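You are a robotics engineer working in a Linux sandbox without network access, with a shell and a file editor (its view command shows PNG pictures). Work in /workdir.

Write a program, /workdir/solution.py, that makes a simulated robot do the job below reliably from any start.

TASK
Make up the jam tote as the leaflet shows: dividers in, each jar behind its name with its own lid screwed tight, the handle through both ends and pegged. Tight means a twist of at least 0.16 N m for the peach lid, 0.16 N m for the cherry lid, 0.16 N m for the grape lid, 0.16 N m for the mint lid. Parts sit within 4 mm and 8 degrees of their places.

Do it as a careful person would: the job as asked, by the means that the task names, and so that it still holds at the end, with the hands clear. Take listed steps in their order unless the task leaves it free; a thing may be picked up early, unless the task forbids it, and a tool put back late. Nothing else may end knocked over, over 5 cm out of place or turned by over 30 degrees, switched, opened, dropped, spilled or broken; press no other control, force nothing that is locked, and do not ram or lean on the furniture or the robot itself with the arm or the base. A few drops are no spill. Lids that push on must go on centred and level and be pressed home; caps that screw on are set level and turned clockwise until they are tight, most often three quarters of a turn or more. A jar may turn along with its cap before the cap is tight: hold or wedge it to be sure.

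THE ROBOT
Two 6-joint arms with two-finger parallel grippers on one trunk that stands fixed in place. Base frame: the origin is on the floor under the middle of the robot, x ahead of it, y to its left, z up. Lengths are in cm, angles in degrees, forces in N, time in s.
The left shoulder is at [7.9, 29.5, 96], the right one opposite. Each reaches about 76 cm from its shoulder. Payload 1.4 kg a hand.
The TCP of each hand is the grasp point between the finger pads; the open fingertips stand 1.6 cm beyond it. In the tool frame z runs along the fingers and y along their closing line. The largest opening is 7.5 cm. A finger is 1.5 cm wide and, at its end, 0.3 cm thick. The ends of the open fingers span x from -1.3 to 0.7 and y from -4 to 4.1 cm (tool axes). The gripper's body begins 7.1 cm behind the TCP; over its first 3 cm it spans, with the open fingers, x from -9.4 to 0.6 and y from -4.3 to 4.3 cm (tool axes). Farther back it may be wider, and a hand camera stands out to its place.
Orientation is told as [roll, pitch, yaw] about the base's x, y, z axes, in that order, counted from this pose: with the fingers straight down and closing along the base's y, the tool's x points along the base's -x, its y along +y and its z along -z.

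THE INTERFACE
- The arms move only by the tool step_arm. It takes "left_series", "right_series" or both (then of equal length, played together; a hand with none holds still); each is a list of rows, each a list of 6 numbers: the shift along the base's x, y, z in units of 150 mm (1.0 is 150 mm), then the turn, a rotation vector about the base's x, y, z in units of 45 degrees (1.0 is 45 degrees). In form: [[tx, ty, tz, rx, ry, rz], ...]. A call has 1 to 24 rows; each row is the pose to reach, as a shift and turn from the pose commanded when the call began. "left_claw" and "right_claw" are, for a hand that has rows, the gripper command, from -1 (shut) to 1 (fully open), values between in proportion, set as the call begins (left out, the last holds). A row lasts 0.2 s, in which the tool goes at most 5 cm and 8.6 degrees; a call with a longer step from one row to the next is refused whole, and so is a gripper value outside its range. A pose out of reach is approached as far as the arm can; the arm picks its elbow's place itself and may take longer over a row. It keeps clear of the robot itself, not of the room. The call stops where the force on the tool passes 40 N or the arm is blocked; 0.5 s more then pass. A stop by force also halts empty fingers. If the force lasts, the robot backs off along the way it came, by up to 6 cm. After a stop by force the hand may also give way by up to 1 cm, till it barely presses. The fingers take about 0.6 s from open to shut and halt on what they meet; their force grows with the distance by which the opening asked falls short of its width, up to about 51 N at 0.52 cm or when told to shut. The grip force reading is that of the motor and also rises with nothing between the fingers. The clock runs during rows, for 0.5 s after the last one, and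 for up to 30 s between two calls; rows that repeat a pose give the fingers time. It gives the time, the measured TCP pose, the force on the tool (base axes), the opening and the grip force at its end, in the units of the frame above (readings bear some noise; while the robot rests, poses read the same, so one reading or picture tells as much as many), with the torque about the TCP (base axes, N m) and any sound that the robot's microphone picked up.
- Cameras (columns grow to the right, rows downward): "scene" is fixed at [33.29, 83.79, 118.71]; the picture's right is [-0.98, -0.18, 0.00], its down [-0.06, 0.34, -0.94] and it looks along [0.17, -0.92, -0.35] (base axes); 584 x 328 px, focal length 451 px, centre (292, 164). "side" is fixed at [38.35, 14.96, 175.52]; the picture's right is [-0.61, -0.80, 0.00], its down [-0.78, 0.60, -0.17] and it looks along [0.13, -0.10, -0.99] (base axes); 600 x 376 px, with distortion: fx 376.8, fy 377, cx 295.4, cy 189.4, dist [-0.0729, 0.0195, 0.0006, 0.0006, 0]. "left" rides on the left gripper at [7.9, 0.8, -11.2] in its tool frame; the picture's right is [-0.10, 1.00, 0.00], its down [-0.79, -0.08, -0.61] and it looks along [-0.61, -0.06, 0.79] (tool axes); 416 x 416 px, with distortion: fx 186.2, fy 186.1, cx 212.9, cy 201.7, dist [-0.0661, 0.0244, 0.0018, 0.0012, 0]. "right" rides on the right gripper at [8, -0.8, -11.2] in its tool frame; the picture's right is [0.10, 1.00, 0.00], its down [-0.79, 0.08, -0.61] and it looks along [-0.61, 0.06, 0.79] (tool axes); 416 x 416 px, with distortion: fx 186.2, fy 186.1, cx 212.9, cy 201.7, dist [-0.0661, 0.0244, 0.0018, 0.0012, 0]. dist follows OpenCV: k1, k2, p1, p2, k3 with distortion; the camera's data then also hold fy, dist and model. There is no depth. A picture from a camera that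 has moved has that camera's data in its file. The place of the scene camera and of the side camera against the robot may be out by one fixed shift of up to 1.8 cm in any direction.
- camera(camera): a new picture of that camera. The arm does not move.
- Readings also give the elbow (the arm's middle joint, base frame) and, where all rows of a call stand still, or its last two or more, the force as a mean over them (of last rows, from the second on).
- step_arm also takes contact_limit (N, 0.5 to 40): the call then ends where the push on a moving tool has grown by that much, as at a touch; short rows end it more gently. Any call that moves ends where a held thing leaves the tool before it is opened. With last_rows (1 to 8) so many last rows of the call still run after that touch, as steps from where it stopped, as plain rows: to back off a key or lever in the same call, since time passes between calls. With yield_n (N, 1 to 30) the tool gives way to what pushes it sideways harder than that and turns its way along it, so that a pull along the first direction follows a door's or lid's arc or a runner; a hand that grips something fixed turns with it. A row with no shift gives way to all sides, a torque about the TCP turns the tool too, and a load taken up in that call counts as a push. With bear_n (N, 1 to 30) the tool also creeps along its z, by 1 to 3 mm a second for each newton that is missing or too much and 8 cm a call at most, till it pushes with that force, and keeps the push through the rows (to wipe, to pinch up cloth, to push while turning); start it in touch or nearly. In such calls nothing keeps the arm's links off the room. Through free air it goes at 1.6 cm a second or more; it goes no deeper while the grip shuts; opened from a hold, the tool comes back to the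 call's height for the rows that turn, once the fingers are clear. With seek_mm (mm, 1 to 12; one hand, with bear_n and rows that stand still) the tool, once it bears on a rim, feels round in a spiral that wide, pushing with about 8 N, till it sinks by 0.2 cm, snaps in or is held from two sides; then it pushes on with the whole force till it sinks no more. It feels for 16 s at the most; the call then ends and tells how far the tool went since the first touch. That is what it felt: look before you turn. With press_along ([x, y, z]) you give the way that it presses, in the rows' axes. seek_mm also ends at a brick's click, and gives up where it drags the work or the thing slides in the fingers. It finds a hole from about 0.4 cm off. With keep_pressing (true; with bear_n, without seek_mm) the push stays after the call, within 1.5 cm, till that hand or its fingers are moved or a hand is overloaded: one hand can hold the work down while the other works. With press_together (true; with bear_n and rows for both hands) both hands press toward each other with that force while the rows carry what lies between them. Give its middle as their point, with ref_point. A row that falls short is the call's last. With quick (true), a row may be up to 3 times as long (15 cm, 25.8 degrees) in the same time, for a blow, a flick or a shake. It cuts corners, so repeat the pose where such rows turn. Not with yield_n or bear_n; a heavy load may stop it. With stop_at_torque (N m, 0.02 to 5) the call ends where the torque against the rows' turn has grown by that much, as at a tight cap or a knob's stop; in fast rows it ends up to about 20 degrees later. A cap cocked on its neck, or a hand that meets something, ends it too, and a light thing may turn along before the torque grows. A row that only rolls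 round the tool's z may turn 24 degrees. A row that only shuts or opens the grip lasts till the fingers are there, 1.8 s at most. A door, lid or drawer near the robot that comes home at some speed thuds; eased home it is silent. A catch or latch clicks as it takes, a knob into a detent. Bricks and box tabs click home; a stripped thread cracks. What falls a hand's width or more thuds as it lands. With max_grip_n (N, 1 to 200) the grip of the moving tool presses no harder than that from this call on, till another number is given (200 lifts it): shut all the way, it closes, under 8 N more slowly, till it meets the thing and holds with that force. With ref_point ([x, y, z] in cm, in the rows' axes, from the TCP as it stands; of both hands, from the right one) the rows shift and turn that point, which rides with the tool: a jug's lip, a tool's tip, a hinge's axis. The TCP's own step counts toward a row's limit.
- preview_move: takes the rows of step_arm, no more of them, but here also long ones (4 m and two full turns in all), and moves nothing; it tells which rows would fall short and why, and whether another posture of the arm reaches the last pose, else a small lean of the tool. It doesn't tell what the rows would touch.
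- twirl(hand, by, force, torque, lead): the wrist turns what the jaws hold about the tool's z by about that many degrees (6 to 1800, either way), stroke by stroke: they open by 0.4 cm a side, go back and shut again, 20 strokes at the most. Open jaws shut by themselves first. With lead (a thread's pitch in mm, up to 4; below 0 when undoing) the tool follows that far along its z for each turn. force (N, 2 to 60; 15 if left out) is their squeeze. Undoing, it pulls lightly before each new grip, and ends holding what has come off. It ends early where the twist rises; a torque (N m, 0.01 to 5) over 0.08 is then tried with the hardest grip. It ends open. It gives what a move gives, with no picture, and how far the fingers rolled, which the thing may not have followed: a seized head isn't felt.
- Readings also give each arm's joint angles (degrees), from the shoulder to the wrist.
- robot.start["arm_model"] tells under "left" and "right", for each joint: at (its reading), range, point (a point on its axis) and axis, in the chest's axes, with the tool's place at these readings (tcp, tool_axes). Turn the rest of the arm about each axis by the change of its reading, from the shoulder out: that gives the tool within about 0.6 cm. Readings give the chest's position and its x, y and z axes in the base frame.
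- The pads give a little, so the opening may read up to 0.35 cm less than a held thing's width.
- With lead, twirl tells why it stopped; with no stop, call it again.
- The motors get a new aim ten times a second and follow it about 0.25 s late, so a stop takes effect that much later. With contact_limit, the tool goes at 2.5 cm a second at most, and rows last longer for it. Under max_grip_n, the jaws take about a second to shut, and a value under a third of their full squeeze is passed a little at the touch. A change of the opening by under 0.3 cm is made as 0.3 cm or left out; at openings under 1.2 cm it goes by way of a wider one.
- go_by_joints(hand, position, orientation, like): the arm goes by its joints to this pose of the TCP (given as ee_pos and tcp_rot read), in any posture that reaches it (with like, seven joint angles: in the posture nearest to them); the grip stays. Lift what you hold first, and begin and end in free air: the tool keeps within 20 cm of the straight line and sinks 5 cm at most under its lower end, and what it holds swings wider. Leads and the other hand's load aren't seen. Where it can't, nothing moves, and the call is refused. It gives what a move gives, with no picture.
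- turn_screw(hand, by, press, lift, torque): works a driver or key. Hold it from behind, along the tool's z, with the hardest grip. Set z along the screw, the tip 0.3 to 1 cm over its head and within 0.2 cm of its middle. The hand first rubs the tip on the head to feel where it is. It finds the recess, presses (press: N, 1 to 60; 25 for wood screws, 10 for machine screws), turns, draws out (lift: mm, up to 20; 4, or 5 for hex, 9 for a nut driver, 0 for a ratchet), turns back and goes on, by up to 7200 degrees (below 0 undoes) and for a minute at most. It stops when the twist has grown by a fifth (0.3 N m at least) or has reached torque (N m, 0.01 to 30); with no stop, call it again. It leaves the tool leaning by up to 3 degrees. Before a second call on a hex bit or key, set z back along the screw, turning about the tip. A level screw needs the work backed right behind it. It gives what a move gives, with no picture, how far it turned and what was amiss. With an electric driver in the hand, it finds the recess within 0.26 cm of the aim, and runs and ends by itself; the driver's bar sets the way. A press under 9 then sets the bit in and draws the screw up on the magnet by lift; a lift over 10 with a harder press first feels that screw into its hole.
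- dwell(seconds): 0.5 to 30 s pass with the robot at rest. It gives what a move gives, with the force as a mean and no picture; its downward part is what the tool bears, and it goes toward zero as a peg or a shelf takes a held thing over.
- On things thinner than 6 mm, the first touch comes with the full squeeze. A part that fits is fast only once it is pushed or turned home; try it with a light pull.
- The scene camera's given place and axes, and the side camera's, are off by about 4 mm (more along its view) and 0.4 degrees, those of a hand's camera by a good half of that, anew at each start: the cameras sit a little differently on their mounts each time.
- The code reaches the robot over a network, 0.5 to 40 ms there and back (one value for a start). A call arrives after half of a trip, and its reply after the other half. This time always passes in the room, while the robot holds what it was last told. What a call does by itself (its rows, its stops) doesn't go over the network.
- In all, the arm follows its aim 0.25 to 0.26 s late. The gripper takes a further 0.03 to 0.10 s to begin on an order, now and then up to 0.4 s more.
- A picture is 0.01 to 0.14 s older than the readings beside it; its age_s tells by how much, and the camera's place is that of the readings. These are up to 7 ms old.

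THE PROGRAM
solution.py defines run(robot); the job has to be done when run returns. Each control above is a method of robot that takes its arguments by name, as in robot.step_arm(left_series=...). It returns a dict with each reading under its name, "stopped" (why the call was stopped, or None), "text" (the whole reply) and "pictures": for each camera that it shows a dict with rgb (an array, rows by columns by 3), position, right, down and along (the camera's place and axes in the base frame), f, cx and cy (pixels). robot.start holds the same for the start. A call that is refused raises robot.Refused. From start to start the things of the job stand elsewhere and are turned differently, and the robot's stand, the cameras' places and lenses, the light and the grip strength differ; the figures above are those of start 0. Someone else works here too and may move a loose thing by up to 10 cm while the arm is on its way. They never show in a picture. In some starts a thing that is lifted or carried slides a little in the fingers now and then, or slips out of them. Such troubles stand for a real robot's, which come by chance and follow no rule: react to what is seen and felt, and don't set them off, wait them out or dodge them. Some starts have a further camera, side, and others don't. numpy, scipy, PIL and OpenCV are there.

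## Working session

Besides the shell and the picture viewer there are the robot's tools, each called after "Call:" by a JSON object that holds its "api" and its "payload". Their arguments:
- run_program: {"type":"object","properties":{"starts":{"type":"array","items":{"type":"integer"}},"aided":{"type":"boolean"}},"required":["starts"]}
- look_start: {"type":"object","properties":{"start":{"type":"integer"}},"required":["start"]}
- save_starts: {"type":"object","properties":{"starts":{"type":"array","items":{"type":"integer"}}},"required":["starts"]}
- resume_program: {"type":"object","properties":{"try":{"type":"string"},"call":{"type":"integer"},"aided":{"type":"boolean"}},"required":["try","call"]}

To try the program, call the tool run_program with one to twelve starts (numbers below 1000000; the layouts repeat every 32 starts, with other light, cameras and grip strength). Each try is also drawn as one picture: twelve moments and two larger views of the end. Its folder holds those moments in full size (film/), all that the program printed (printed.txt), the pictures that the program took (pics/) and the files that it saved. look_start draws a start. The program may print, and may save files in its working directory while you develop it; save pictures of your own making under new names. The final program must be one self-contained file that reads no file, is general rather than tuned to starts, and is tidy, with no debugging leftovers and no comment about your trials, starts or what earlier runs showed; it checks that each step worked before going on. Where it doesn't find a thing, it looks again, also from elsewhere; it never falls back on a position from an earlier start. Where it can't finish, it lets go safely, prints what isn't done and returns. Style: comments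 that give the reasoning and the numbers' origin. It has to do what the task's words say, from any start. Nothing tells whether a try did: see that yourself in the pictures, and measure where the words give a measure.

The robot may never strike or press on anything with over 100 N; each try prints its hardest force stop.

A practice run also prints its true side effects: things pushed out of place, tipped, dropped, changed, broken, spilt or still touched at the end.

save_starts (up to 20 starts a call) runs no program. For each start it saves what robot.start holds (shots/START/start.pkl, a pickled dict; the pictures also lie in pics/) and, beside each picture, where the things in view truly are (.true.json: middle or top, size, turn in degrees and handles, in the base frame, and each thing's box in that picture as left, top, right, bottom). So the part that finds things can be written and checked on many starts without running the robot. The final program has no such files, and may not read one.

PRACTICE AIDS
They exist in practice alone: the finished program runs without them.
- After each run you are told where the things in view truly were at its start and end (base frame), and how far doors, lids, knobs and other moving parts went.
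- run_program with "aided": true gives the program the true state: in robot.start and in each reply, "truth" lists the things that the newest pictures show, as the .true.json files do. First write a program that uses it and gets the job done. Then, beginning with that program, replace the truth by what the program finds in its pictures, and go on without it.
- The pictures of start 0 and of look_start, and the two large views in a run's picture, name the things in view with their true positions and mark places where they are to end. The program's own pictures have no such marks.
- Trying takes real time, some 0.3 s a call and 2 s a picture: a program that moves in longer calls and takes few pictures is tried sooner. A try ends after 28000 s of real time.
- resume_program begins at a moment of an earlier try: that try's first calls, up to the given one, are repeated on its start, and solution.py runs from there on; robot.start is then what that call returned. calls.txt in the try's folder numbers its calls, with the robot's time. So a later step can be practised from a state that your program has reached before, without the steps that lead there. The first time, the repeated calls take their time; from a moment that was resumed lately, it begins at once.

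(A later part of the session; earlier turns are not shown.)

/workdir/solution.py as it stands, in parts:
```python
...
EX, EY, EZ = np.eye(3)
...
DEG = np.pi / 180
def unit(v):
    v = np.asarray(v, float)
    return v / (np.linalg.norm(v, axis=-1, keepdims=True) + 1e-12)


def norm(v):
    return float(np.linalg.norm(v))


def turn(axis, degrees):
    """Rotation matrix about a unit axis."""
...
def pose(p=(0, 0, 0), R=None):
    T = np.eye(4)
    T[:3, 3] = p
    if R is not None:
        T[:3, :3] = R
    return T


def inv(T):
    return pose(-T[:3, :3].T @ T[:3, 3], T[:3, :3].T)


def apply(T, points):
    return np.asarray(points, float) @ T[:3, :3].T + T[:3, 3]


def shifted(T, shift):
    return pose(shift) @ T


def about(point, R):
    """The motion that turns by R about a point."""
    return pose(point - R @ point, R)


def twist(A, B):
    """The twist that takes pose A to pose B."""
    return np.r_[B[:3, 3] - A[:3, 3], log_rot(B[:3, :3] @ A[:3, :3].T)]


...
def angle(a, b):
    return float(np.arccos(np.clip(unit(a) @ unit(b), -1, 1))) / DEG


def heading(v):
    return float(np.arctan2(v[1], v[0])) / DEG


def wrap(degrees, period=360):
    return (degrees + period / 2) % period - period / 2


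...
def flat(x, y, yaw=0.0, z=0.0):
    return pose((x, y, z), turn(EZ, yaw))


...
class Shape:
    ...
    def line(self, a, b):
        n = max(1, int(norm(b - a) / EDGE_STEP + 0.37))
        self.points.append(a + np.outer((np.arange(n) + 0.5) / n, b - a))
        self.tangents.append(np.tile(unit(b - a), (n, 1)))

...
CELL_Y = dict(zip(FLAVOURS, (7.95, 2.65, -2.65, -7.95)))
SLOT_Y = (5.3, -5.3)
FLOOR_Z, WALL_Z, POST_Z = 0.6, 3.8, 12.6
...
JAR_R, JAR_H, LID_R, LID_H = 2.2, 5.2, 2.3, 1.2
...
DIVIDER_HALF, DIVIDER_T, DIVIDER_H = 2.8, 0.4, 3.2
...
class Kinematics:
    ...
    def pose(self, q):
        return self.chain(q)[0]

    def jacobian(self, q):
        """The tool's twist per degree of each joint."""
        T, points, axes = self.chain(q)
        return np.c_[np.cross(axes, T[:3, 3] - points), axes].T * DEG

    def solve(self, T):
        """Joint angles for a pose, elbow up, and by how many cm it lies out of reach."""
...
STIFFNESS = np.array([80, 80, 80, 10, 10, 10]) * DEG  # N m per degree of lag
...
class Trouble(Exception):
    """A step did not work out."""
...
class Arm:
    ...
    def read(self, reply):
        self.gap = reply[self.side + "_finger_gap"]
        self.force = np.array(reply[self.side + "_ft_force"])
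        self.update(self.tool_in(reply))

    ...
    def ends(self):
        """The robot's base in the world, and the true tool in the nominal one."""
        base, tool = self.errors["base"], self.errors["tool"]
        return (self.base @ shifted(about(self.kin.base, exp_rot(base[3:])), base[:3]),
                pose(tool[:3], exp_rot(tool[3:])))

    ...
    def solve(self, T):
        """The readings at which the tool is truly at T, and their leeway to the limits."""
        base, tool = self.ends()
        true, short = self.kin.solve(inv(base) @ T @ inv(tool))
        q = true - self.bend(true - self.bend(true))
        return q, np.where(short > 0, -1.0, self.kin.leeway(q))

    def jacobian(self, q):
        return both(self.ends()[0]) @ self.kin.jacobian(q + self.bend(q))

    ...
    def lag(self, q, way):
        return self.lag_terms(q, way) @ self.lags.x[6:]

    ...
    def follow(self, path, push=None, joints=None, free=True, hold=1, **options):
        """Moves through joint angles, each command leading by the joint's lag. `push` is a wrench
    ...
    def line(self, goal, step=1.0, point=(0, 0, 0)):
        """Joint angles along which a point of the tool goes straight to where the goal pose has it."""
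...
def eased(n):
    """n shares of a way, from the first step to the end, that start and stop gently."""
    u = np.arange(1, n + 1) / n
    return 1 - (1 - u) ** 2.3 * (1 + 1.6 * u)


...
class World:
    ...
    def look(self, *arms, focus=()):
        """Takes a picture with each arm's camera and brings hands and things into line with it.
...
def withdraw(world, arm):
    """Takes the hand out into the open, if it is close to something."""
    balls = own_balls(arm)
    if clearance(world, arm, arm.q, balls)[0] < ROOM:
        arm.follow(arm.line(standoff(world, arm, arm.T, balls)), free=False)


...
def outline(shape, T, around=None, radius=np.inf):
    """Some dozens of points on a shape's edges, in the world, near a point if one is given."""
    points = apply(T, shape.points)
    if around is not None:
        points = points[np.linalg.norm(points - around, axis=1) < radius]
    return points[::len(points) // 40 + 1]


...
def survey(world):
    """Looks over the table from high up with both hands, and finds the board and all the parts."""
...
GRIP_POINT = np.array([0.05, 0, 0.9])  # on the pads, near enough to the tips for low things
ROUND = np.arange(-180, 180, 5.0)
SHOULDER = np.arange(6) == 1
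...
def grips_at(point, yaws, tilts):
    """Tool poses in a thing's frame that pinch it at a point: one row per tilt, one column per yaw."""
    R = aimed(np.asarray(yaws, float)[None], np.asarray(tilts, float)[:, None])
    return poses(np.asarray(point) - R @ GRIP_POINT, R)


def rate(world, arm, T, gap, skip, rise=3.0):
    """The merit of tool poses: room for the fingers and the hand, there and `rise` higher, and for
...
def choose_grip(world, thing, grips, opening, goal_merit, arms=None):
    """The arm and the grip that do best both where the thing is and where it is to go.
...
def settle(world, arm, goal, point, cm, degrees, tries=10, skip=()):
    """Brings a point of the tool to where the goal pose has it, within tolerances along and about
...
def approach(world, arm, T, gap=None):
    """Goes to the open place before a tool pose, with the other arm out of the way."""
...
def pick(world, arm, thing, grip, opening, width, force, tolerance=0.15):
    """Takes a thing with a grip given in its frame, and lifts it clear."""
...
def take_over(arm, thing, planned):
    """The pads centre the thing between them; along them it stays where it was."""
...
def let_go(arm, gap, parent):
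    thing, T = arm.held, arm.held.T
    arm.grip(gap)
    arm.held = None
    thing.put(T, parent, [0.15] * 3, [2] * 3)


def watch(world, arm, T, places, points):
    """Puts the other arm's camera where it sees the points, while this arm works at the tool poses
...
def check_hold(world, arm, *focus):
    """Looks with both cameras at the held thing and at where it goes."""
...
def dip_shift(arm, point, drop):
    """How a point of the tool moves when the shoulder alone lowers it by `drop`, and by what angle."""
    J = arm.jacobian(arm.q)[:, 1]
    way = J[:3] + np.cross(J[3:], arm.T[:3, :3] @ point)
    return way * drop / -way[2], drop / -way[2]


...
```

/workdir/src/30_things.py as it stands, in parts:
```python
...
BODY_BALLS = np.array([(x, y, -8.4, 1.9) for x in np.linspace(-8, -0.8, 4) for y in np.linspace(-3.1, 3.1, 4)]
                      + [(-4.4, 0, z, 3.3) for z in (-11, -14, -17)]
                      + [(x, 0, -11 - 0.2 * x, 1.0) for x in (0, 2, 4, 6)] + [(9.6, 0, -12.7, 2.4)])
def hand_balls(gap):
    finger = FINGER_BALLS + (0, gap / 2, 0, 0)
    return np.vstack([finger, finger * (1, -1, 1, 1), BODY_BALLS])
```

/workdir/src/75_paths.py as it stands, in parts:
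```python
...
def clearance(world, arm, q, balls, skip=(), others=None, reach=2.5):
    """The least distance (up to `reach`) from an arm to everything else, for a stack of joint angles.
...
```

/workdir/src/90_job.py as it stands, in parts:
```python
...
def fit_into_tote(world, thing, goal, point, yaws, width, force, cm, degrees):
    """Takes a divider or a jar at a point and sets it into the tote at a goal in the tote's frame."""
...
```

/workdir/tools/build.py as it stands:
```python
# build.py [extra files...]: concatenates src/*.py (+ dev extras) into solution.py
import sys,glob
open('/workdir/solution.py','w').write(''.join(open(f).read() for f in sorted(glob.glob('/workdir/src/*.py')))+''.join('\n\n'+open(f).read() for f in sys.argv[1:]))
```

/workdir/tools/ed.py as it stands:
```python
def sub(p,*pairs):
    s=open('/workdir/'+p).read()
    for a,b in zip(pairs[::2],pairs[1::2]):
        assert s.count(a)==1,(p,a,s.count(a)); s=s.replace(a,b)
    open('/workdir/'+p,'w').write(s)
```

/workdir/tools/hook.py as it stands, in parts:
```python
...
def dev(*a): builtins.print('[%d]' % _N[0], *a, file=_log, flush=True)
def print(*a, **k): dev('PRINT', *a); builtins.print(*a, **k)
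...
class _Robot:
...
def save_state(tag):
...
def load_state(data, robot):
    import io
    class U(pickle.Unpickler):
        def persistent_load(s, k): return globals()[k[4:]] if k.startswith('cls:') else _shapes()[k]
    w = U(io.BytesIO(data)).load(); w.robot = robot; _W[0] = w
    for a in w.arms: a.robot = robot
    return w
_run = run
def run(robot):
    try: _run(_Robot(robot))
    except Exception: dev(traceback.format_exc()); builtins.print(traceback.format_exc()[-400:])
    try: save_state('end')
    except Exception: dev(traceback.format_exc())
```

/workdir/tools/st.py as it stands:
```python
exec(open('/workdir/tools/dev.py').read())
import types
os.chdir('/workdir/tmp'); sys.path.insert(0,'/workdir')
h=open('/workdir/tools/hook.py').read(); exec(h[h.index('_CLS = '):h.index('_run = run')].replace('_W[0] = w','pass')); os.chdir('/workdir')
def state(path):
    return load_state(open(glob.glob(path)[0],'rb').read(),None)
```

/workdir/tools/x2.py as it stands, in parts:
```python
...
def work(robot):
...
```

```bash
cd /workdir && cat > src/87_lids.py <<'EOF'


# ---------------------------------------------------------------- lids

LID_SEAT = 4.25  # the underside of a lid on its jar
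LID_OPENING = 5.3
COURSES, LID_TILTS = np.arange(-180, 180, 2.5), np.arange(15, 65, 5)


def lid_grips(courses, tilts):
    """Grips 2 mm short of the lid's middle, which keeps the fingertips off the tote's ends."""
    grips = grips_at((0, 0, 1.05), courses, tilts)
    grips[..., :3, 3] -= 0.2 * unit(grips[..., :3, 2] * (1, 1, 0))
    return grips


def level(T):
    """The upright pose, square to the board, at the same place."""
    return pose(T[:3, 3])


def arcs(world, arm, place, skip):
    """For each tilt, the best range of courses over which a hand can turn a lid: (merit, from, to)."""
    found = []
    for row in rate(world, arm, place @ lid_grips(COURSES, LID_TILTS), LID_OPENING, skip, 0.5):
        best = -np.inf, 0, 0
        for a, b in np.flatnonzero(np.diff(np.r_[0, row > -np.inf, 0])).reshape(-1, 2):
            a = max(a, b - 29)
            if b - a > 3:
                best = max(best, (np.log(b - a - 1) + 0.6 * row[a:b].mean(), COURSES[b - 1], COURSES[a]))
        found.append(best)
    return np.array(found)


def about_lid(arm, axis, degrees, T=None):
    """Joint angles that swing the tool about the vertical through a point."""
    T = arm.T if T is None else T
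    shares = eased(int(abs(degrees) / 3.5) + 3)
    q, leeway = arm.solve(np.array([about(axis, turn(EZ, u * degrees)) @ T for u in shares]))
    if leeway.min() < 0:
        raise Trouble("a turn is out of reach")
    return q


def pushing(arm, point, force):
    """The wrench about the tool with which it pushes straight down at a point."""
    return np.r_[-force * EZ, np.cross(point - arm.T[:3, 3], -force * EZ) / 100]


def exerted(arm, point):
    """The wrench (N, N m about a point) that the joints' lags show beyond their friction."""
    extra = arm.kin.solve(arm.command)[0] - arm.q - arm.lag(arm.q, arm.way)
    w = np.linalg.solve(arm.jacobian(arm.q).T / DEG, extra * STIFFNESS)
    return np.r_[100 * w[:3], w[3:] + np.cross(arm.T[:3, 3] - point, w[:3])]


def set_lid(world, flavour):
    lid, jar, tote = world.lids[flavour], world.jars[flavour], world.tote
    seat = lambda: level(jar.T @ pose((0, 0, LID_SEAT)))
    ranges = {arm: arcs(world, arm, seat(), [lid, jar]) for arm in world.arms}
    grips = lid_grips(ROUND, LID_TILTS)
    arm, grip = choose_grip(world, lid, grips, 6.3, lambda arm: ranges[arm][:, 0])
    pick(world, arm, lid, grip, 6.3, 2 * LID_R, 40)
    row = np.abs(LID_TILTS - angle(grip[:3, 2], -EZ)).argmin()
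    _, start, end = ranges[arm][row]
    course = heading(np.cross(inv(lid.local)[:3, 1], EZ))
    goal = inv(jar.T) @ seat() @ flat(0, 0, start - course)
    over = shifted(jar.T @ goal, (0, 0, 1.6))
    tool = over @ inv(lid.local)
    approach(world, arm, tool)
    watch(world, arm, over, [tool, arm.T, about(over[:3, 3], turn(EZ, end - start)) @ tool],
          np.vstack([outline(lid.shape, over), outline(jar.shape, jar.T, over[:3, 3], 3)]))
    check_hold(world, arm, tote, jar)
    arm.follow(arm.line(jar.T @ shifted(goal, (0, 0, 1.5)) @ inv(lid.local), 0.8), hold=2)
    for _ in range(2):
        check_hold(world, arm, tote, jar)
        settle(world, arm, shifted(jar.T @ goal, (0, 0, 1.3) - dip_shift(arm, lid.local[:3, 3], 0.4)[0] * (1, 1, 0)) @ inv(lid.local),
               lid.local[:3, 3], (0.07, 0.07, 0.15), (1.2, 1.2, 4))
    for _ in range(3):
        arm.follow([arm.q + SHOULDER * dip_shift(arm, lid.local[:3, 3], 0.6)[1]], joints=SHOULDER, free=False, hold=2)
        dev('dip', apply(inv(jar.T), lid.T[:3, 3]), exerted(arm, lid.T[:3, 3]), arm.force)
    check_hold(world, arm, tote, jar)
    dev('on', twist(jar.T, lid.T) * _TW); truth(world, flavour)
    stroke(world, arm, lid, jar, end - start, 6)
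    truth(world, flavour)
    return arm


def stroke(world, arm, lid, jar, degrees, force):
    """Turns the gripped lid while bearing down on it, then lets go."""
    axis, start = lid.T[:3, 3], arm.T
    push = pushing(arm, axis, force)
    path = about_lid(arm, axis, degrees)
    arm.follow([arm.q], push=push / 2, hold=0)
    arm.follow(path, push=push, hold=2)
    w = exerted(arm, axis)
    done = twist(start, arm.T)
    dev('stroke', degrees, 'turned %.1f' % (done[5] / DEG), 'lid moved', lid.T[:3, 3] - axis, 'w', w, 'read', arm.force, arm.reply[arm.side + '_wrist_torque'], 'gap', arm.gap)
    arm.follow([arm.q], push=0 * push, hold=1)
    let_go(arm, LID_OPENING, jar)
    return done[5] / DEG


def screw_lid(world, flavour, forces):
    lid, jar, tote = world.lids[flavour], world.jars[flavour], world.tote
    ranges = {arm: arcs(world, arm, level(lid.T), [lid, jar]) for arm in world.arms}
    arm = world.right
    row = ranges[arm][:, 0].argmax()
    _, start, end = ranges[arm][row]
    grip = lambda: level(lid.T) @ lid_grips([start], [LID_TILTS[row]])[0, 0]
    dev('arc', arm.side, LID_TILTS[row], start, end)
    if abs(angle(arm.T[:3, 2], -EZ) - LID_TILTS[row]) > 3 or norm(twist(arm.T, grip())[:3]) > 3:
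        approach(world, arm, grip(), LID_OPENING)
        arm.follow(arm.line(grip(), 0.8), hold=2)
    total = 0
    for force in forces:
        back = wrap(start - heading(np.cross(arm.T[:3, 1], EZ)))
        if back > 4:
            arm.follow(about_lid(arm, lid.T[:3, 3], back, about(lid.T[:3, 3], turn(EZ, -back)) @ grip()), hold=2)
        world.look(arm, focus=[lid])
        settle(world, arm, grip(), GRIP_POINT, (0.15, 0.15, 0.15), (2.5, 2.5, 4), 3)
        dev('lid in jar', twist(jar.T, lid.T)[:3]); truth(world, flavour)
        arm.grip(0, 40, rows=6)
        take_over(arm, lid, inv(grip()) @ lid.T)
        total += stroke(world, arm, lid, jar, end - start, force)
        dev('total', total)
    withdraw(world, arm)
EOF
python3 - <<'EOF'
exec(open('/workdir/tools/ed.py').read())
s=open('/workdir/src/90_job.py').read(); s=s[:s.index('def run(robot)')]+'''def work(world):
    if not world.known:
        survey(world)
    for divider, y in zip(sorted(world.dividers, key=lambda d: -d.T[1, 3]), SLOT_Y):
        if divider.parent is None:
            fit_into_tote(world, divider, pose((0, y, FLOOR_Z)), (0, 0, 2.5), (0, 180), DIVIDER_T, 200,
                          (0.06, 0.06, 0.15), (2.5, 1.5, 0.7))
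            save_state('divider')
    for flavour in ("peach", "mint", "grape", "cherry"):
        if world.jars[flavour].parent is None:
            fit_into_tote(world, world.jars[flavour], pose((0, CELL_Y[flavour], FLOOR_Z)), (0, 0, 5.05), ROUND, 3.9, 30,
                          (0.12, 0.12, 0.2), (2, 2, 10))
            save_state('jar')
    for flavour in ("grape",):
        set_lid(world, flavour)
        save_state('lid')
        screw_lid(world, flavour, [6] * 7 + [18] * 2)


def run(robot):
    work(World(robot))
'''
open('/workdir/src/90_job.py','w').write(s)
sub('tools/hook.py',"    try: _run(_Robot(robot))\n","""    try:
        if 'STATE' in globals():
            import base64, zlib
            _N[0] = STATE[0]; r = _Robot(robot); w = load_state(zlib.decompress(base64.b64decode(STATE[1])), r); work(w)
        else: _run(_Robot(robot))
""","_run = run\n","""_run = run
def truth(w, key):
    dev('TRUTH', *['%s %s yaw %s tilt %s;' % (t['name'], t['centre'], t.get('yaw'), t.get('tilt')) for t in w.robot.truth or [] if key in t['name'] or t['name'] == 'wooden tote'])
""")
open('/workdir/tools/build.py','w').write('''# build.py [state.pkl] [extra files...]: concatenates src/*.py (+ dev extras) into solution.py
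import sys,glob,base64,zlib,os
text=''.join(open(f).read() for f in sorted(glob.glob('/workdir/src/*.py')))
for f in sys.argv[1:]:
    if f.endswith('.pkl'):
        n=int(os.path.basename(f).split('_')[1]); print('resume',f.split('/')[-2],'call',n)
        text+='\\nSTATE = %r\\n'%((n,base64.b64encode(zlib.compress(open(f,'rb').read()))),)
    else: text+='\\n\\n'+open(f).read()
compile(text,'solution.py','exec'); open('/workdir/solution.py','w').write(text)
''')
EOF
python3 tools/build.py tools/hook.py
```

```text
(no output)
```

Call:
{"api": "run_program", "payload": {"starts": [0], "aided": true}}

```text
start 0: the program ran to its end; ended at 34 s after 19 calls; force stops 0; side effects: w divider is still touched; picture: runs/013_start0/film.png
truly, at the start (base frame, cm): divider middle [45.5, 13.5, 76.4], turned -90.0 degrees; divider middle [45.5, 8.5, 76.4], turned -90.0 degrees; peach jam jar middle [61.0, 28.5, 77.4], turned -90.0 degrees; cherry jam jar middle [45.0, 28.5, 77.4], turned -90.0 degrees; grape jam jar middle [53.0, 23.0, 77.4], turned -90.0 degrees; mint jam jar middle [67.5, 22.5, 77.4], turned -90.0 degrees; handle bar middle [67.5, 2.0, 76.6], turned -90.0 degrees; handle peg middle [45.5, 2.2, 76.6], turned -90.0 degrees; handle peg middle [45.5, -2.2, 76.6], turned -90.0 degrees; peach lid middle [53.0, -11.0, 75.4], turned -90.0 degrees; cherry lid middle [61.0, -16.5, 75.4], turned -90.0 degrees; grape lid middle [46.4, -9.5, 75.4], turned -173.0 degrees; mint lid middle [45.5, -16.8, 75.4], turned -90.0 degrees; wooden tote middle [56.0, 6.0, 81.1], turned -90.0 degrees; prep board middle [56.0, 6.0, 75.4], turned -90.0 degrees; orange t-shirt middle [61.1, 49.3, 77.2], its own corners (two of the hem, then the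 upper outer ends) [[61.6, 41.4, 74.1], [60.7, 48.6, 74.1], [70.9, 54.2, 74.1], [53.4, 43.8, 74.1]], the middle of its top edge [63.3, 57.7, 74.5], 21% lying open
truly, at the end (base frame, cm): divider middle [45.7, 13.6, 82.4], turned -89.0 degrees; divider middle [45.5, 8.5, 76.4], turned -90.0 degrees; peach jam jar middle [61.0, 28.5, 77.4], turned -90.0 degrees; cherry jam jar middle [45.0, 28.5, 77.4], turned -90.0 degrees; grape jam jar middle [53.0, 23.0, 77.4], turned -90.0 degrees; mint jam jar middle [67.5, 22.5, 77.4], turned -90.0 degrees; handle bar middle [67.5, 2.0, 76.6], turned -90.0 degrees; handle peg middle [45.5, 2.2, 76.6], turned -90.0 degrees; handle peg middle [45.5, -2.2, 76.6], turned -90.0 degrees; peach lid middle [53.0, -11.0, 75.4], turned -90.0 degrees; cherry lid middle [61.0, -16.5, 75.4], turned -90.0 degrees; grape lid middle [46.4, -9.5, 75.4], turned -173.0 degrees; mint lid middle [45.5, -16.8, 75.4], turned -90.0 degrees; wooden tote middle [56.0, 6.0, 81.1], turned -90.0 degrees; prep board middle [56.0, 6.0, 75.4], turned -90.0 degrees; orange t-shirt middle [61.1, 49.3, 77.2], its own corners (two of the hem, then the upper outer ends) [[61.6, 41.4, 74.1], [60.7, 48.6, 74.1], [70.9, 54.2, 74.1], [53.4, 43.8, 74.1]], the middle of its top edge [63.3, 57.7, 74.5], 21% lying open
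             ^^^^^^^^^^^^^^^^^^^^^^^^^^^^^^^^^^^^
  File "solution.py", line 1794, in fit_into_tote
    goal = goal @ best_turn(world, arm, tote.T @ goal, yaws, release)
                  ~~~~~~~~~^^^^^^^^^^^^^^^^^^^^^^^^^^^^^^^^^^^^^^^^^^
  File "solution.py", line 1652, in best_turn
    raise Trouble(f"no room to set the {arm.held.name} down")
<run_path>.Trouble: no room to set the divider down
```

```bash
cd /workdir && cat runs/013_start0/dev.txt | head -14 | cut -c1-200; cat > tmp/t8.py <<'EOF'
exec(open('/workdir/tools/st.py').read())
w=state('runs/013_start0/state*end.pkl'); a=w.left; d=a.held; print(d.local)
tilts=np.arange(15,65,5); G=w.tote.T@pose((0,5.3,.6))@grips_at((0,0,2.5),(0,),tilts)[:,0]
q,l=a.solve(G); print(q,l); print(clearance(w,a,q,BODY_BALLS,[d],[])); print(clearance(w,a,q,hand_balls(1.3)[:-len(BODY_BALLS)],[d],[]))
T=w.tote.T@pose((0,5.3,.6))@inv(d.local); q,l=a.solve(T); print(q,l,clearance(w,a,q,BODY_BALLS,[d],[]),clearance(w,a,q,hand_balls(1.3)[:-len(BODY_BALLS)],[d],[]))
EOF
OMP_NUM_THREADS=1 python3 tmp/t8.py
```

```text
[5] look True 0.1s l 0.71/199 [0.57 0.12 0.24]
[6] look True 0.1s r 0.75/213 [-0.19 -0.31 -0.28]
[8] look True 0.1s l 0.66/260 [ 0.46 -0.45 -0.24]
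[10] look True 0.1s r 0.78/254 [ 0.23 -0.04 -0.06]
[10] search_for calls 0 7.3s 
[10] survey calls 10 8.1s 
[12] travel calls 1 0.0s left at [-11.07   7.47   6.72] course -0 tilt 40 q [-27. -67. 109.  12. -14. -18.] err [ 0.14  0.28 -0.01]
[13] look True 0.5s l 0.79/1409 [-0.26  0.4   0.12] | divider 0.72/34 [ 0.11  0.03  0.   -0.01  0.   -0.1 ]
[15] look True 0.4s l 0.75/1185 [-0.05 -0.02 -0.06] | divider 0.62/36 [ 0.03  0.05 -0.   -0.02  0.    1.18]
[17] settle calls 2 0.0s (True, array([ 0.1 , -0.02,  0.12,  0.41,  0.22,  0.37]))
[19] pick calls 9 1.3s left divider gap 0.31
[19] Traceback (most recent call last):
  File "solution.py", line 1914, in run
    else: _run(_Robot(robot))
[[-0.76 -0.   -0.65  1.69]
 [ 0.01  1.   -0.01  0.03]
 [ 0.65 -0.01 -0.76  2.72]
 [ 0.    0.    0.    1.  ]]
[[-19.85 -22.8   30.2   69.    -2.43 -16.62]
 [-20.45 -29.71  44.26  57.14  -4.25 -16.68]
 [-21.08 -34.76  55.    46.74  -6.14 -16.6 ]
 [-21.74 -38.71  64.02  36.94  -8.07 -16.37]
 [-22.41 -41.8   71.9   27.41 -10.02 -15.97]
 [-23.1  -44.11  78.9   17.96 -12.   -15.39]
 [-23.81 -45.67  85.14   8.46 -13.96 -14.6 ]
 [-24.51 -46.47  90.68  -1.17 -15.9  -13.6 ]
 [-25.21 -46.48  95.54 -10.97 -17.77 -12.36]
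 [-25.89 -45.66  99.68 -20.98 -19.56 -10.88]] [ 8.2  22.26 33.   42.02 49.9  56.9  63.14 68.68 63.27 53.26]
[ 0.1   0.13  0.12  0.11  0.28  0.46  0.5   0.84  0.75 -0.7 ]
[1.02 1.18 1.31 1.2  1.03 0.85 0.68 0.52 0.31 0.09]
[-22.86 -44.37  79.97  16.25 -11.3  -15.23] 57.97349639485785 [0.28] [0.85]
```

```bash
cd /workdir && ls && wc -l src/*.py
```

```text
pics
runs
shots
solution.py
src
start0
tmp
tools
  105 src/10_math.py
  139 src/20_shapes.py
  119 src/30_things.py
  283 src/40_vision.py
  100 src/50_kinematics.py
  231 src/60_arm.py
  209 src/70_world.py
  137 src/75_paths.py
  111 src/80_looking.py
  219 src/85_handling.py
  127 src/87_lids.py
   50 src/90_job.py
 1830 total
```

```bash
cd /workdir && cat src/10_math.py src/20_shapes.py src/30_things.py
```

```text
import itertools

import cv2
import numpy as np
from scipy.spatial.distance import cdist
from scipy.spatial.transform import Rotation

# ---------------------------------------------------------------- poses
# Lengths are in cm. A pose is a 4 x 4 matrix; a twist is (shift, rotation vector in radians).

EX, EY, EZ = np.eye(3)
FINGERS_DOWN = np.diag([-1.0, 1.0, -1.0])  # the tool's axes at roll = pitch = yaw = 0
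DEG = np.pi / 180


def unit(v):
    v = np.asarray(v, float)
    return v / (np.linalg.norm(v, axis=-1, keepdims=True) + 1e-12)


def norm(v):
    return float(np.linalg.norm(v))


def turn(axis, degrees):
    """Rotation matrix about a unit axis."""
    x, y, z = axis
    c, s = np.cos(degrees * DEG), np.sin(degrees * DEG)
    k = 1 - c
    return np.array([[c + x * x * k, x * y * k - z * s, x * z * k + y * s],
                     [y * x * k + z * s, c + y * y * k, y * z * k - x * s],
                     [z * x * k - y * s, z * y * k + x * s, c + z * z * k]])


def exp_rot(v):
    return turn(unit(v), norm(v) / DEG)


def log_rot(R):
    v = np.array([R[2, 1] - R[1, 2], R[0, 2] - R[2, 0], R[1, 0] - R[0, 1]]) / 2
    s, c = norm(v), (np.trace(R) - 1) / 2
    if s < 1e-6:
        return v if c > 0 else Rotation.from_matrix(R).as_rotvec()
    return v / s * np.arctan2(s, c)


def pose(p=(0, 0, 0), R=None):
    T = np.eye(4)
    T[:3, 3] = p
    if R is not None:
        T[:3, :3] = R
    return T


def inv(T):
    return pose(-T[:3, :3].T @ T[:3, 3], T[:3, :3].T)


def apply(T, points):
    return np.asarray(points, float) @ T[:3, :3].T + T[:3, 3]


def shifted(T, shift):
    return pose(shift) @ T


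def about(point, R):
    """The motion that turns by R about a point."""
    return pose(point - R @ point, R)


def twist(A, B):
    """The twist that takes pose A to pose B."""
    return np.r_[B[:3, 3] - A[:3, 3], log_rot(B[:3, :3] @ A[:3, :3].T)]


def twisted(T, x):
    return pose(T[:3, 3] + x[:3], exp_rot(x[3:]) @ T[:3, :3])


def square(R):
    """The rotation nearest to a matrix of rounded figures."""
    u, _, v = np.linalg.svd(R)
    return u @ v


def angle(a, b):
    return float(np.arccos(np.clip(unit(a) @ unit(b), -1, 1))) / DEG


def heading(v):
    return float(np.arctan2(v[1], v[0])) / DEG


def wrap(degrees, period=360):
    return (degrees + period / 2) % period - period / 2


def align(a, b):
    """The smallest rotation that takes direction a to direction b."""
    return turn(unit(np.cross(a, b)), angle(a, b))


def flat(x, y, yaw=0.0, z=0.0):
    return pose((x, y, z), turn(EZ, yaw))


# ---------------------------------------------------------------- shapes
# Every thing is modelled as a few convex solids. They serve to predict the edges that a camera
# sees, to tell what hides what, and to keep the arm clear.

# Colours as (log red/green, log blue/green), which light and shade change little.
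COLOURS = {"board": (-0.24, 0.27), "wood": (0.24, -0.48), "walnut": (0.40, -0.17),
           "peg": (0.08, -0.17), "table": (0.04, -0.12), "grey": (0.02, 0.02),
           "peach": (0.52, -0.80), "cherry": (1.10, 0.05), "grape": (0.42, 0.78),
           "mint": (-0.62, -0.55), "peach jam": (0.48, -0.95), "cherry jam": (0.95, 0.05),
           "grape jam": (0.32, 0.50), "mint jam": (-0.45, -0.85), "unknown": (0, 0)}
MATERIAL = {name: i for i, name in enumerate(COLOURS)}
CHROMA = np.array(list(COLOURS.values()), np.float32)
UNKNOWN = MATERIAL["unknown"]
EDGE_STEP = 0.12  # between edge samples: under 2 px at the nearest working distance


class Shape:
    def __init__(self):
        self.solids, self.points, self.tangents, self.cones, self.corners = [], [], [], [], []

    def line(self, a, b):
        n = max(1, int(norm(b - a) / EDGE_STEP + 0.37))
        self.points.append(a + np.outer((np.arange(n) + 0.5) / n, b - a))
        self.tangents.append(np.tile(unit(b - a), (n, 1)))

    def loft(self, A, B, material, edges=True):
        """The convex solid between two outlines with equally many corners."""
        A, B = np.array(A, float), np.array(B, float)
        A1, B1 = np.roll(A, -1, 0), np.roll(B, -1, 0)
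        normals = unit(np.vstack([np.cross(A, A1).sum(0), np.cross(B, B1).sum(0),
                                  np.cross(B1 - A, B - A1)]))
        corners = np.vstack([A, B])
        on_face = np.vstack([A[:1], B[:1], A])
        normals *= np.sign(((on_face - corners.mean(0)) * normals).sum(1))[:, None]
        self.solids.append((normals, (corners @ normals.T).max(0), MATERIAL[material]))
        self.corners.append(corners)
        if edges:
            for a, b in zip(np.vstack([A, B, A]), np.vstack([A1, B1, B])):
                self.line(a, b)
        return self

    def box(self, x, y, z, material, edges=True):
        ring = [(x[0], y[0]), (x[1], y[0]), (x[1], y[1]), (x[0], y[1])]
        return self.loft(*[[(a, b, c) for a, b in ring] for c in z], material, edges)

    def plate(self, outline, y, material, edges=True):
        """An outline in x and z, extruded along y."""
        return self.loft(*[[(a, b, c) for a, c in outline] for b in y], material, edges)

    def circle(self, radius, z, at=(0, 0)):
        a = np.linspace(0, 2 * np.pi, int(2 * np.pi * radius / EDGE_STEP + 0.37), endpoint=False)
        self.points.append(np.c_[at[0] + radius * np.cos(a), at[1] + radius * np.sin(a), np.full_like(a, z)])
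        self.tangents.append(np.c_[-np.sin(a), np.cos(a), 0 * a])

    def lathe(self, profile, material, edges=True, at=(0, 0)):
        """A round solid about z from (radius, z) pairs."""
        a = np.arange(24) * np.pi / 12
        ring = lambda r, z: np.c_[at[0] + r * np.cos(a), at[1] + r * np.sin(a), np.full(24, z)]
        for low, high in zip(profile, profile[1:]):
            self.loft(ring(*low), ring(*high), material, False)
            if edges:
                self.cones.append(low + high)
        for r, z in profile if edges else ():
            self.circle(r, z)
        return self

    def done(self):
        most = max(len(s[1]) for s in self.solids)
        self.normals = np.array([np.resize(s[0], (most, 3)) for s in self.solids], np.float32)
        self.offsets = np.array([np.resize(s[1], most) for s in self.solids], np.float32)
        self.materials = np.array([s[2] for s in self.solids])
        self.points = np.vstack(self.points + [np.zeros((0, 3))])
        self.tangents = np.vstack(self.tangents + [np.zeros((0, 3))])
        self.low = np.array([c.min(0) for c in self.corners])
        self.high = np.array([c.max(0) for c in self.corners])
        self.middle = (self.low.min(0) + self.high.max(0)) / 2
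        self.radius = norm(self.high.max(0) - self.middle)
        return self

    def edges(self, eye):
        """Edge samples and their directions, with the outlines of round solids as seen from eye."""
        points, tangents = [self.points], [self.tangents]
        for r0, z0, r1, z1 in self.cones:
            touch = (r0 + (r1 - r0) / (z1 - z0) * (eye[2] - z0)) / (np.hypot(*eye[:2]) + 1e-9)
            n = max(1, int((z1 - z0) / EDGE_STEP + 0.37))
            for side in (-1, 1) if abs(touch) < 1 else ():
                a = np.arctan2(eye[1], eye[0]) + side * np.arccos(touch)
                out = np.array([np.cos(a), np.sin(a), 0])
                low, high = r0 * out + z0 * EZ, r1 * out + z1 * EZ
                points.append(low + np.outer((np.arange(n) + 0.5) / n, high - low))
                tangents.append(np.tile(unit(high - low), (n, 1)))
        return np.vstack(points), np.vstack(tangents)

    def cast(self, eye, rays):
        """For rays from eye: the distance to the first hit (inf for none), its material and normal."""
        far = np.full(len(rays), np.inf)
        material, normal = np.full(len(rays), UNKNOWN), np.zeros((len(rays), 3))
        rays = rays.astype(np.float32)
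        for normals, offsets, kind, low, high in zip(self.normals, self.offsets, self.materials,
                                                     self.low, self.high):
            to, size = (low + high) / 2 - eye, norm(high - low) / 2
            slack = to @ to - size * size
            near = np.flatnonzero(rays @ to > np.sqrt(slack)) if slack > 0 else np.arange(len(rays))
            if not len(near):
                continue
            slope = rays[near] @ normals.T
            slope[np.abs(slope) < 1e-9] = 1e-9
            t = (offsets - normals @ eye).astype(np.float32) / slope
            entries = np.where(slope < 0, t, -np.inf)
            face = entries.argmax(1)
            entry = entries[np.arange(len(near)), face]
            hit = (entry > 0) & (entry < np.where(slope > 0, t, np.inf).min(1)) & (entry < far[near])
            k = near[hit]
            far[k], material[k], normal[k] = entry[hit], kind, normals[face[hit]]
        return far, material, normal

    def distance(self, points, reach):
        """How far points lie outside the shape, a little short of the truth off its corners.
        Points farther off than their reach may read as infinitely far."""
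        far = np.full(len(points), np.inf)
        near = np.flatnonzero(box_distance(points, self.low.min(0), self.high.max(0)) < reach)
        for normals, offsets, low, high in zip(self.normals, self.offsets, self.low, self.high) if len(near) else ():
            boxed = box_distance(points[near], low, high)
            close = boxed < reach[near]
            k = near[close]
            far[k] = np.minimum(far[k], np.maximum((points[k] @ normals.T - offsets).max(1), boxed[close]))
        return far


def box_distance(points, low, high):
    out = np.maximum(low - points, points - high)
    beyond = np.maximum(out, 0)
    return np.sqrt((beyond * beyond).sum(1)) + np.minimum(out.max(1), 0)


def pm(half):
    return -half, half


# ---------------------------------------------------------------- the kit
# Sizes were measured in close-up pictures. Each part's origin is the middle of its underside
# (the bar's is its centre); the tote's long side is its y, and its names face -x.

FLAVOURS = ("peach", "cherry", "grape", "mint")  # along the name plates, from +y to -y
CELL_Y = dict(zip(FLAVOURS, (7.95, 2.65, -2.65, -7.95)))
SLOT_Y = (5.3, -5.3)
FLOOR_Z, WALL_Z, POST_Z = 0.6, 3.8, 12.6
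POST_IN, POST_OUT = 10.4, 11.2
HOLE_Z = 10.7  # middle of the posts' holes, which are 0.1 wider than the bar on each side
BAR_HALF = np.array([0.7, 13.7, 0.6])
PEG_Y = 11.95  # the bar's peg holes
JAR_R, JAR_H, LID_R, LID_H = 2.2, 5.2, 2.3, 1.2
HEAD_R, SHAFT_R, SHAFT_H, PEG_H = 0.65, 0.25, 1.8, 3.3
DIVIDER_HALF, DIVIDER_T, DIVIDER_H = 2.8, 0.4, 3.2


def tote_shape():
    s = Shape().box(pm(2.45), pm(POST_IN), (0, FLOOR_Z), "wood")
    s.box(pm(2.45), pm(0.2), (FLOOR_Z, WALL_Z), "wood")
    for k in (-1, 1):
        end = (k * POST_IN, k * POST_OUT)
        s.plate([(-3.25, 0), (3.25, 0), (3.25, WALL_Z), (1.8, 5), (-1.8, 5), (-3.25, WALL_Z)], end, "wood")
        for z in ((5, HOLE_Z - 0.7), (HOLE_Z + 0.7, POST_Z)):
            s.box(pm(1.8), end, z, "wood")
        for x in ((-1.8, -0.8), (0.8, 1.8)):
            s.box(x, end, (HOLE_Z - 0.7, HOLE_Z + 0.7), "wood")
        s.box((k * 2.88, k * 3.25), pm(POST_IN), (0, WALL_Z), "wood")
        for y in ((-POST_IN, -5.6), pm(5.0), (5.6, POST_IN)):  # the slots lie between these
            s.box((k * 2.45, k * 2.88), y, (FLOOR_Z, WALL_Z), "wood")
    for flavour, y in zip(FLAVOURS, (7.8, 2.6, -2.6, -7.8)):
        s.box((-3.26, -3.25), (y - 2.35, y + 2.35), (0.87, 3.06), flavour)
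    return s.done()


def board_shape():
    """The board, origin on its top, with the peg block, the divider stands and the bar's rests."""
    s = Shape().box(pm(16.93), pm(26.43), (-0.8, 0), "board")
    s.box((-11.7, -9.3), (-9.6, -2.4), (0, 2.0), "wood")
    for y, k in itertools.product((2.5, 7.5), (-1, 1)):
        s.box((-12.5, -8.5), (y + k * 0.42, y + k * 0.8), (0, 0.97), "board")
    for y in (-12.5, 4.5):
        s.box((9.8, 13.2), (y - 0.5, y + 0.5), (0, 1.2), "board")
    return s.done()


def bar_shape():
    ring = lambda w, y, h: [(-w, y, -h), (w, y, -h), (w, y, h), (-w, y, h)]
    w, tip, h = BAR_HALF
    s = Shape().loft(ring(w, 0.55 - tip, h), ring(w, tip - 0.55, h), "walnut")
    for k in (-1, 1):
        s.loft(ring(w, k * (tip - 0.55), h), ring(w - 0.2, k * tip, h - 0.2), "walnut")
        for z in (-h, h):
            s.lathe([(0.34, z - 0.003), (0.34, z + 0.003)], "unknown", False, (0, k * PEG_Y))
            s.circle(0.34, z, (0, k * PEG_Y))
    return s.done()


def jar_shape(flavour):
    """What shows of a jar: the glass is too faint, so the jam inside and the label's borders."""
    s = Shape().lathe([(1.86, 0.4), (1.99, 0.8), (1.99, 3.35), (1.65, 4.42)], flavour + " jam")
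    s.lathe([(JAR_R, 1.45), (JAR_R, 2.75)], "unknown", False)
    s.circle(JAR_R, 1.45)
    s.circle(JAR_R, 2.75)
    return s.done()


TOTE, BOARD, BAR = tote_shape(), board_shape(), bar_shape()
DIVIDER = Shape().box(pm(DIVIDER_HALF), pm(DIVIDER_T / 2), (0, DIVIDER_H), "walnut").done()
PEG = Shape().lathe([(SHAFT_R, 0), (SHAFT_R, SHAFT_H)], "peg").lathe([(0.645, SHAFT_H), (0.645, 3.23)], "peg").done()
JARS = {f: jar_shape(f) for f in FLAVOURS}
GLASS = Shape().lathe([(JAR_R, 0), (JAR_R, 3.65), (1.95, 4.2), (1.95, JAR_H)], "unknown").done()
LIDS = {f: Shape().lathe([(2.26, 0), (2.26, LID_H)], f).done() for f in FLAVOURS}

# ---------------------------------------------------------------- the gripper
# A finger's sections, measured with the other hand's camera: tool z, back edge x, and the inner
# and outer face's y beyond the pad. Its front edge, toward the camera, is straight.

FINGER_FRONT = 0.63
FINGER_SECTIONS = np.array([(1.45, -0.48, 0.0, 0.31), (0.2, -1.62, 0.0, 0.53), (-1.2, -2.87, 0.08, 0.76),
                            (-2.8, -4.29, 0.17, 1.41), (-4.3, -6.01, 0.26, 2.03), (-5.5, -8.67, 0.33, 2.51)])
WIDEST = 7.5


def finger_shape(k):
    s = Shape()
    rings = [[(back, k * inner, z), (FINGER_FRONT, k * inner, z), (FINGER_FRONT, k * outer, z), (back, k * outer, z)]
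             for z, back, inner, outer in FINGER_SECTIONS]
    for a, b in zip(rings, rings[1:]):
        s.loft(a, b, "grey")
    return s.done()


def finger_balls():
    """Balls (x, y, z, radius) that fill the finger on the +y side; points mark its edges."""
    balls = []
    for z in (1.55, 1.2, 0.8, 0.4, 0.0, -0.5, -1.1, -1.8, -2.6, -3.5, -4.5, -5.5, -6.4):
        back, inner, outer = (np.interp(-z, -FINGER_SECTIONS[:, 0], c) for c in FINGER_SECTIONS.T[1:])
        r = (outer - inner) / 2 * (z < 1.5)
        n = int((FINGER_FRONT - back - 2 * r) / (0.3 + r)) + 2
        balls += [(x, (inner + outer) / 2, z, r) for x in np.linspace(back + r, FINGER_FRONT - r, n)]
        balls += [(x, outer, z, 0) for x in (back, FINGER_FRONT)]
    return np.array(balls)


FINGERS = {k: finger_shape(k) for k in (-1, 1)}
PALM = Shape().box((-9.4, 0.8), pm(6.5), (-9, -5.52), "grey").box((-7.4, -1.4), pm(3), (-20, -9), "grey").done()
FINGER_BALLS = finger_balls()
# The body (as the robot's description gives it), its motor, and the camera on its stalk.
BODY_BALLS = np.array([(x, y, -8.4, 1.9) for x in np.linspace(-8, -0.8, 4) for y in np.linspace(-3.1, 3.1, 4)]
                      + [(-4.4, 0, z, 3.3) for z in (-11, -14, -17)]
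                      + [(x, 0, -11 - 0.2 * x, 1.0) for x in (0, 2, 4, 6)] + [(9.6, 0, -12.7, 2.4)])


def hand_balls(gap):
    finger = FINGER_BALLS + (0, gap / 2, 0, 0)
    return np.vstack([finger, finger * (1, -1, 1, 1), BODY_BALLS])
```

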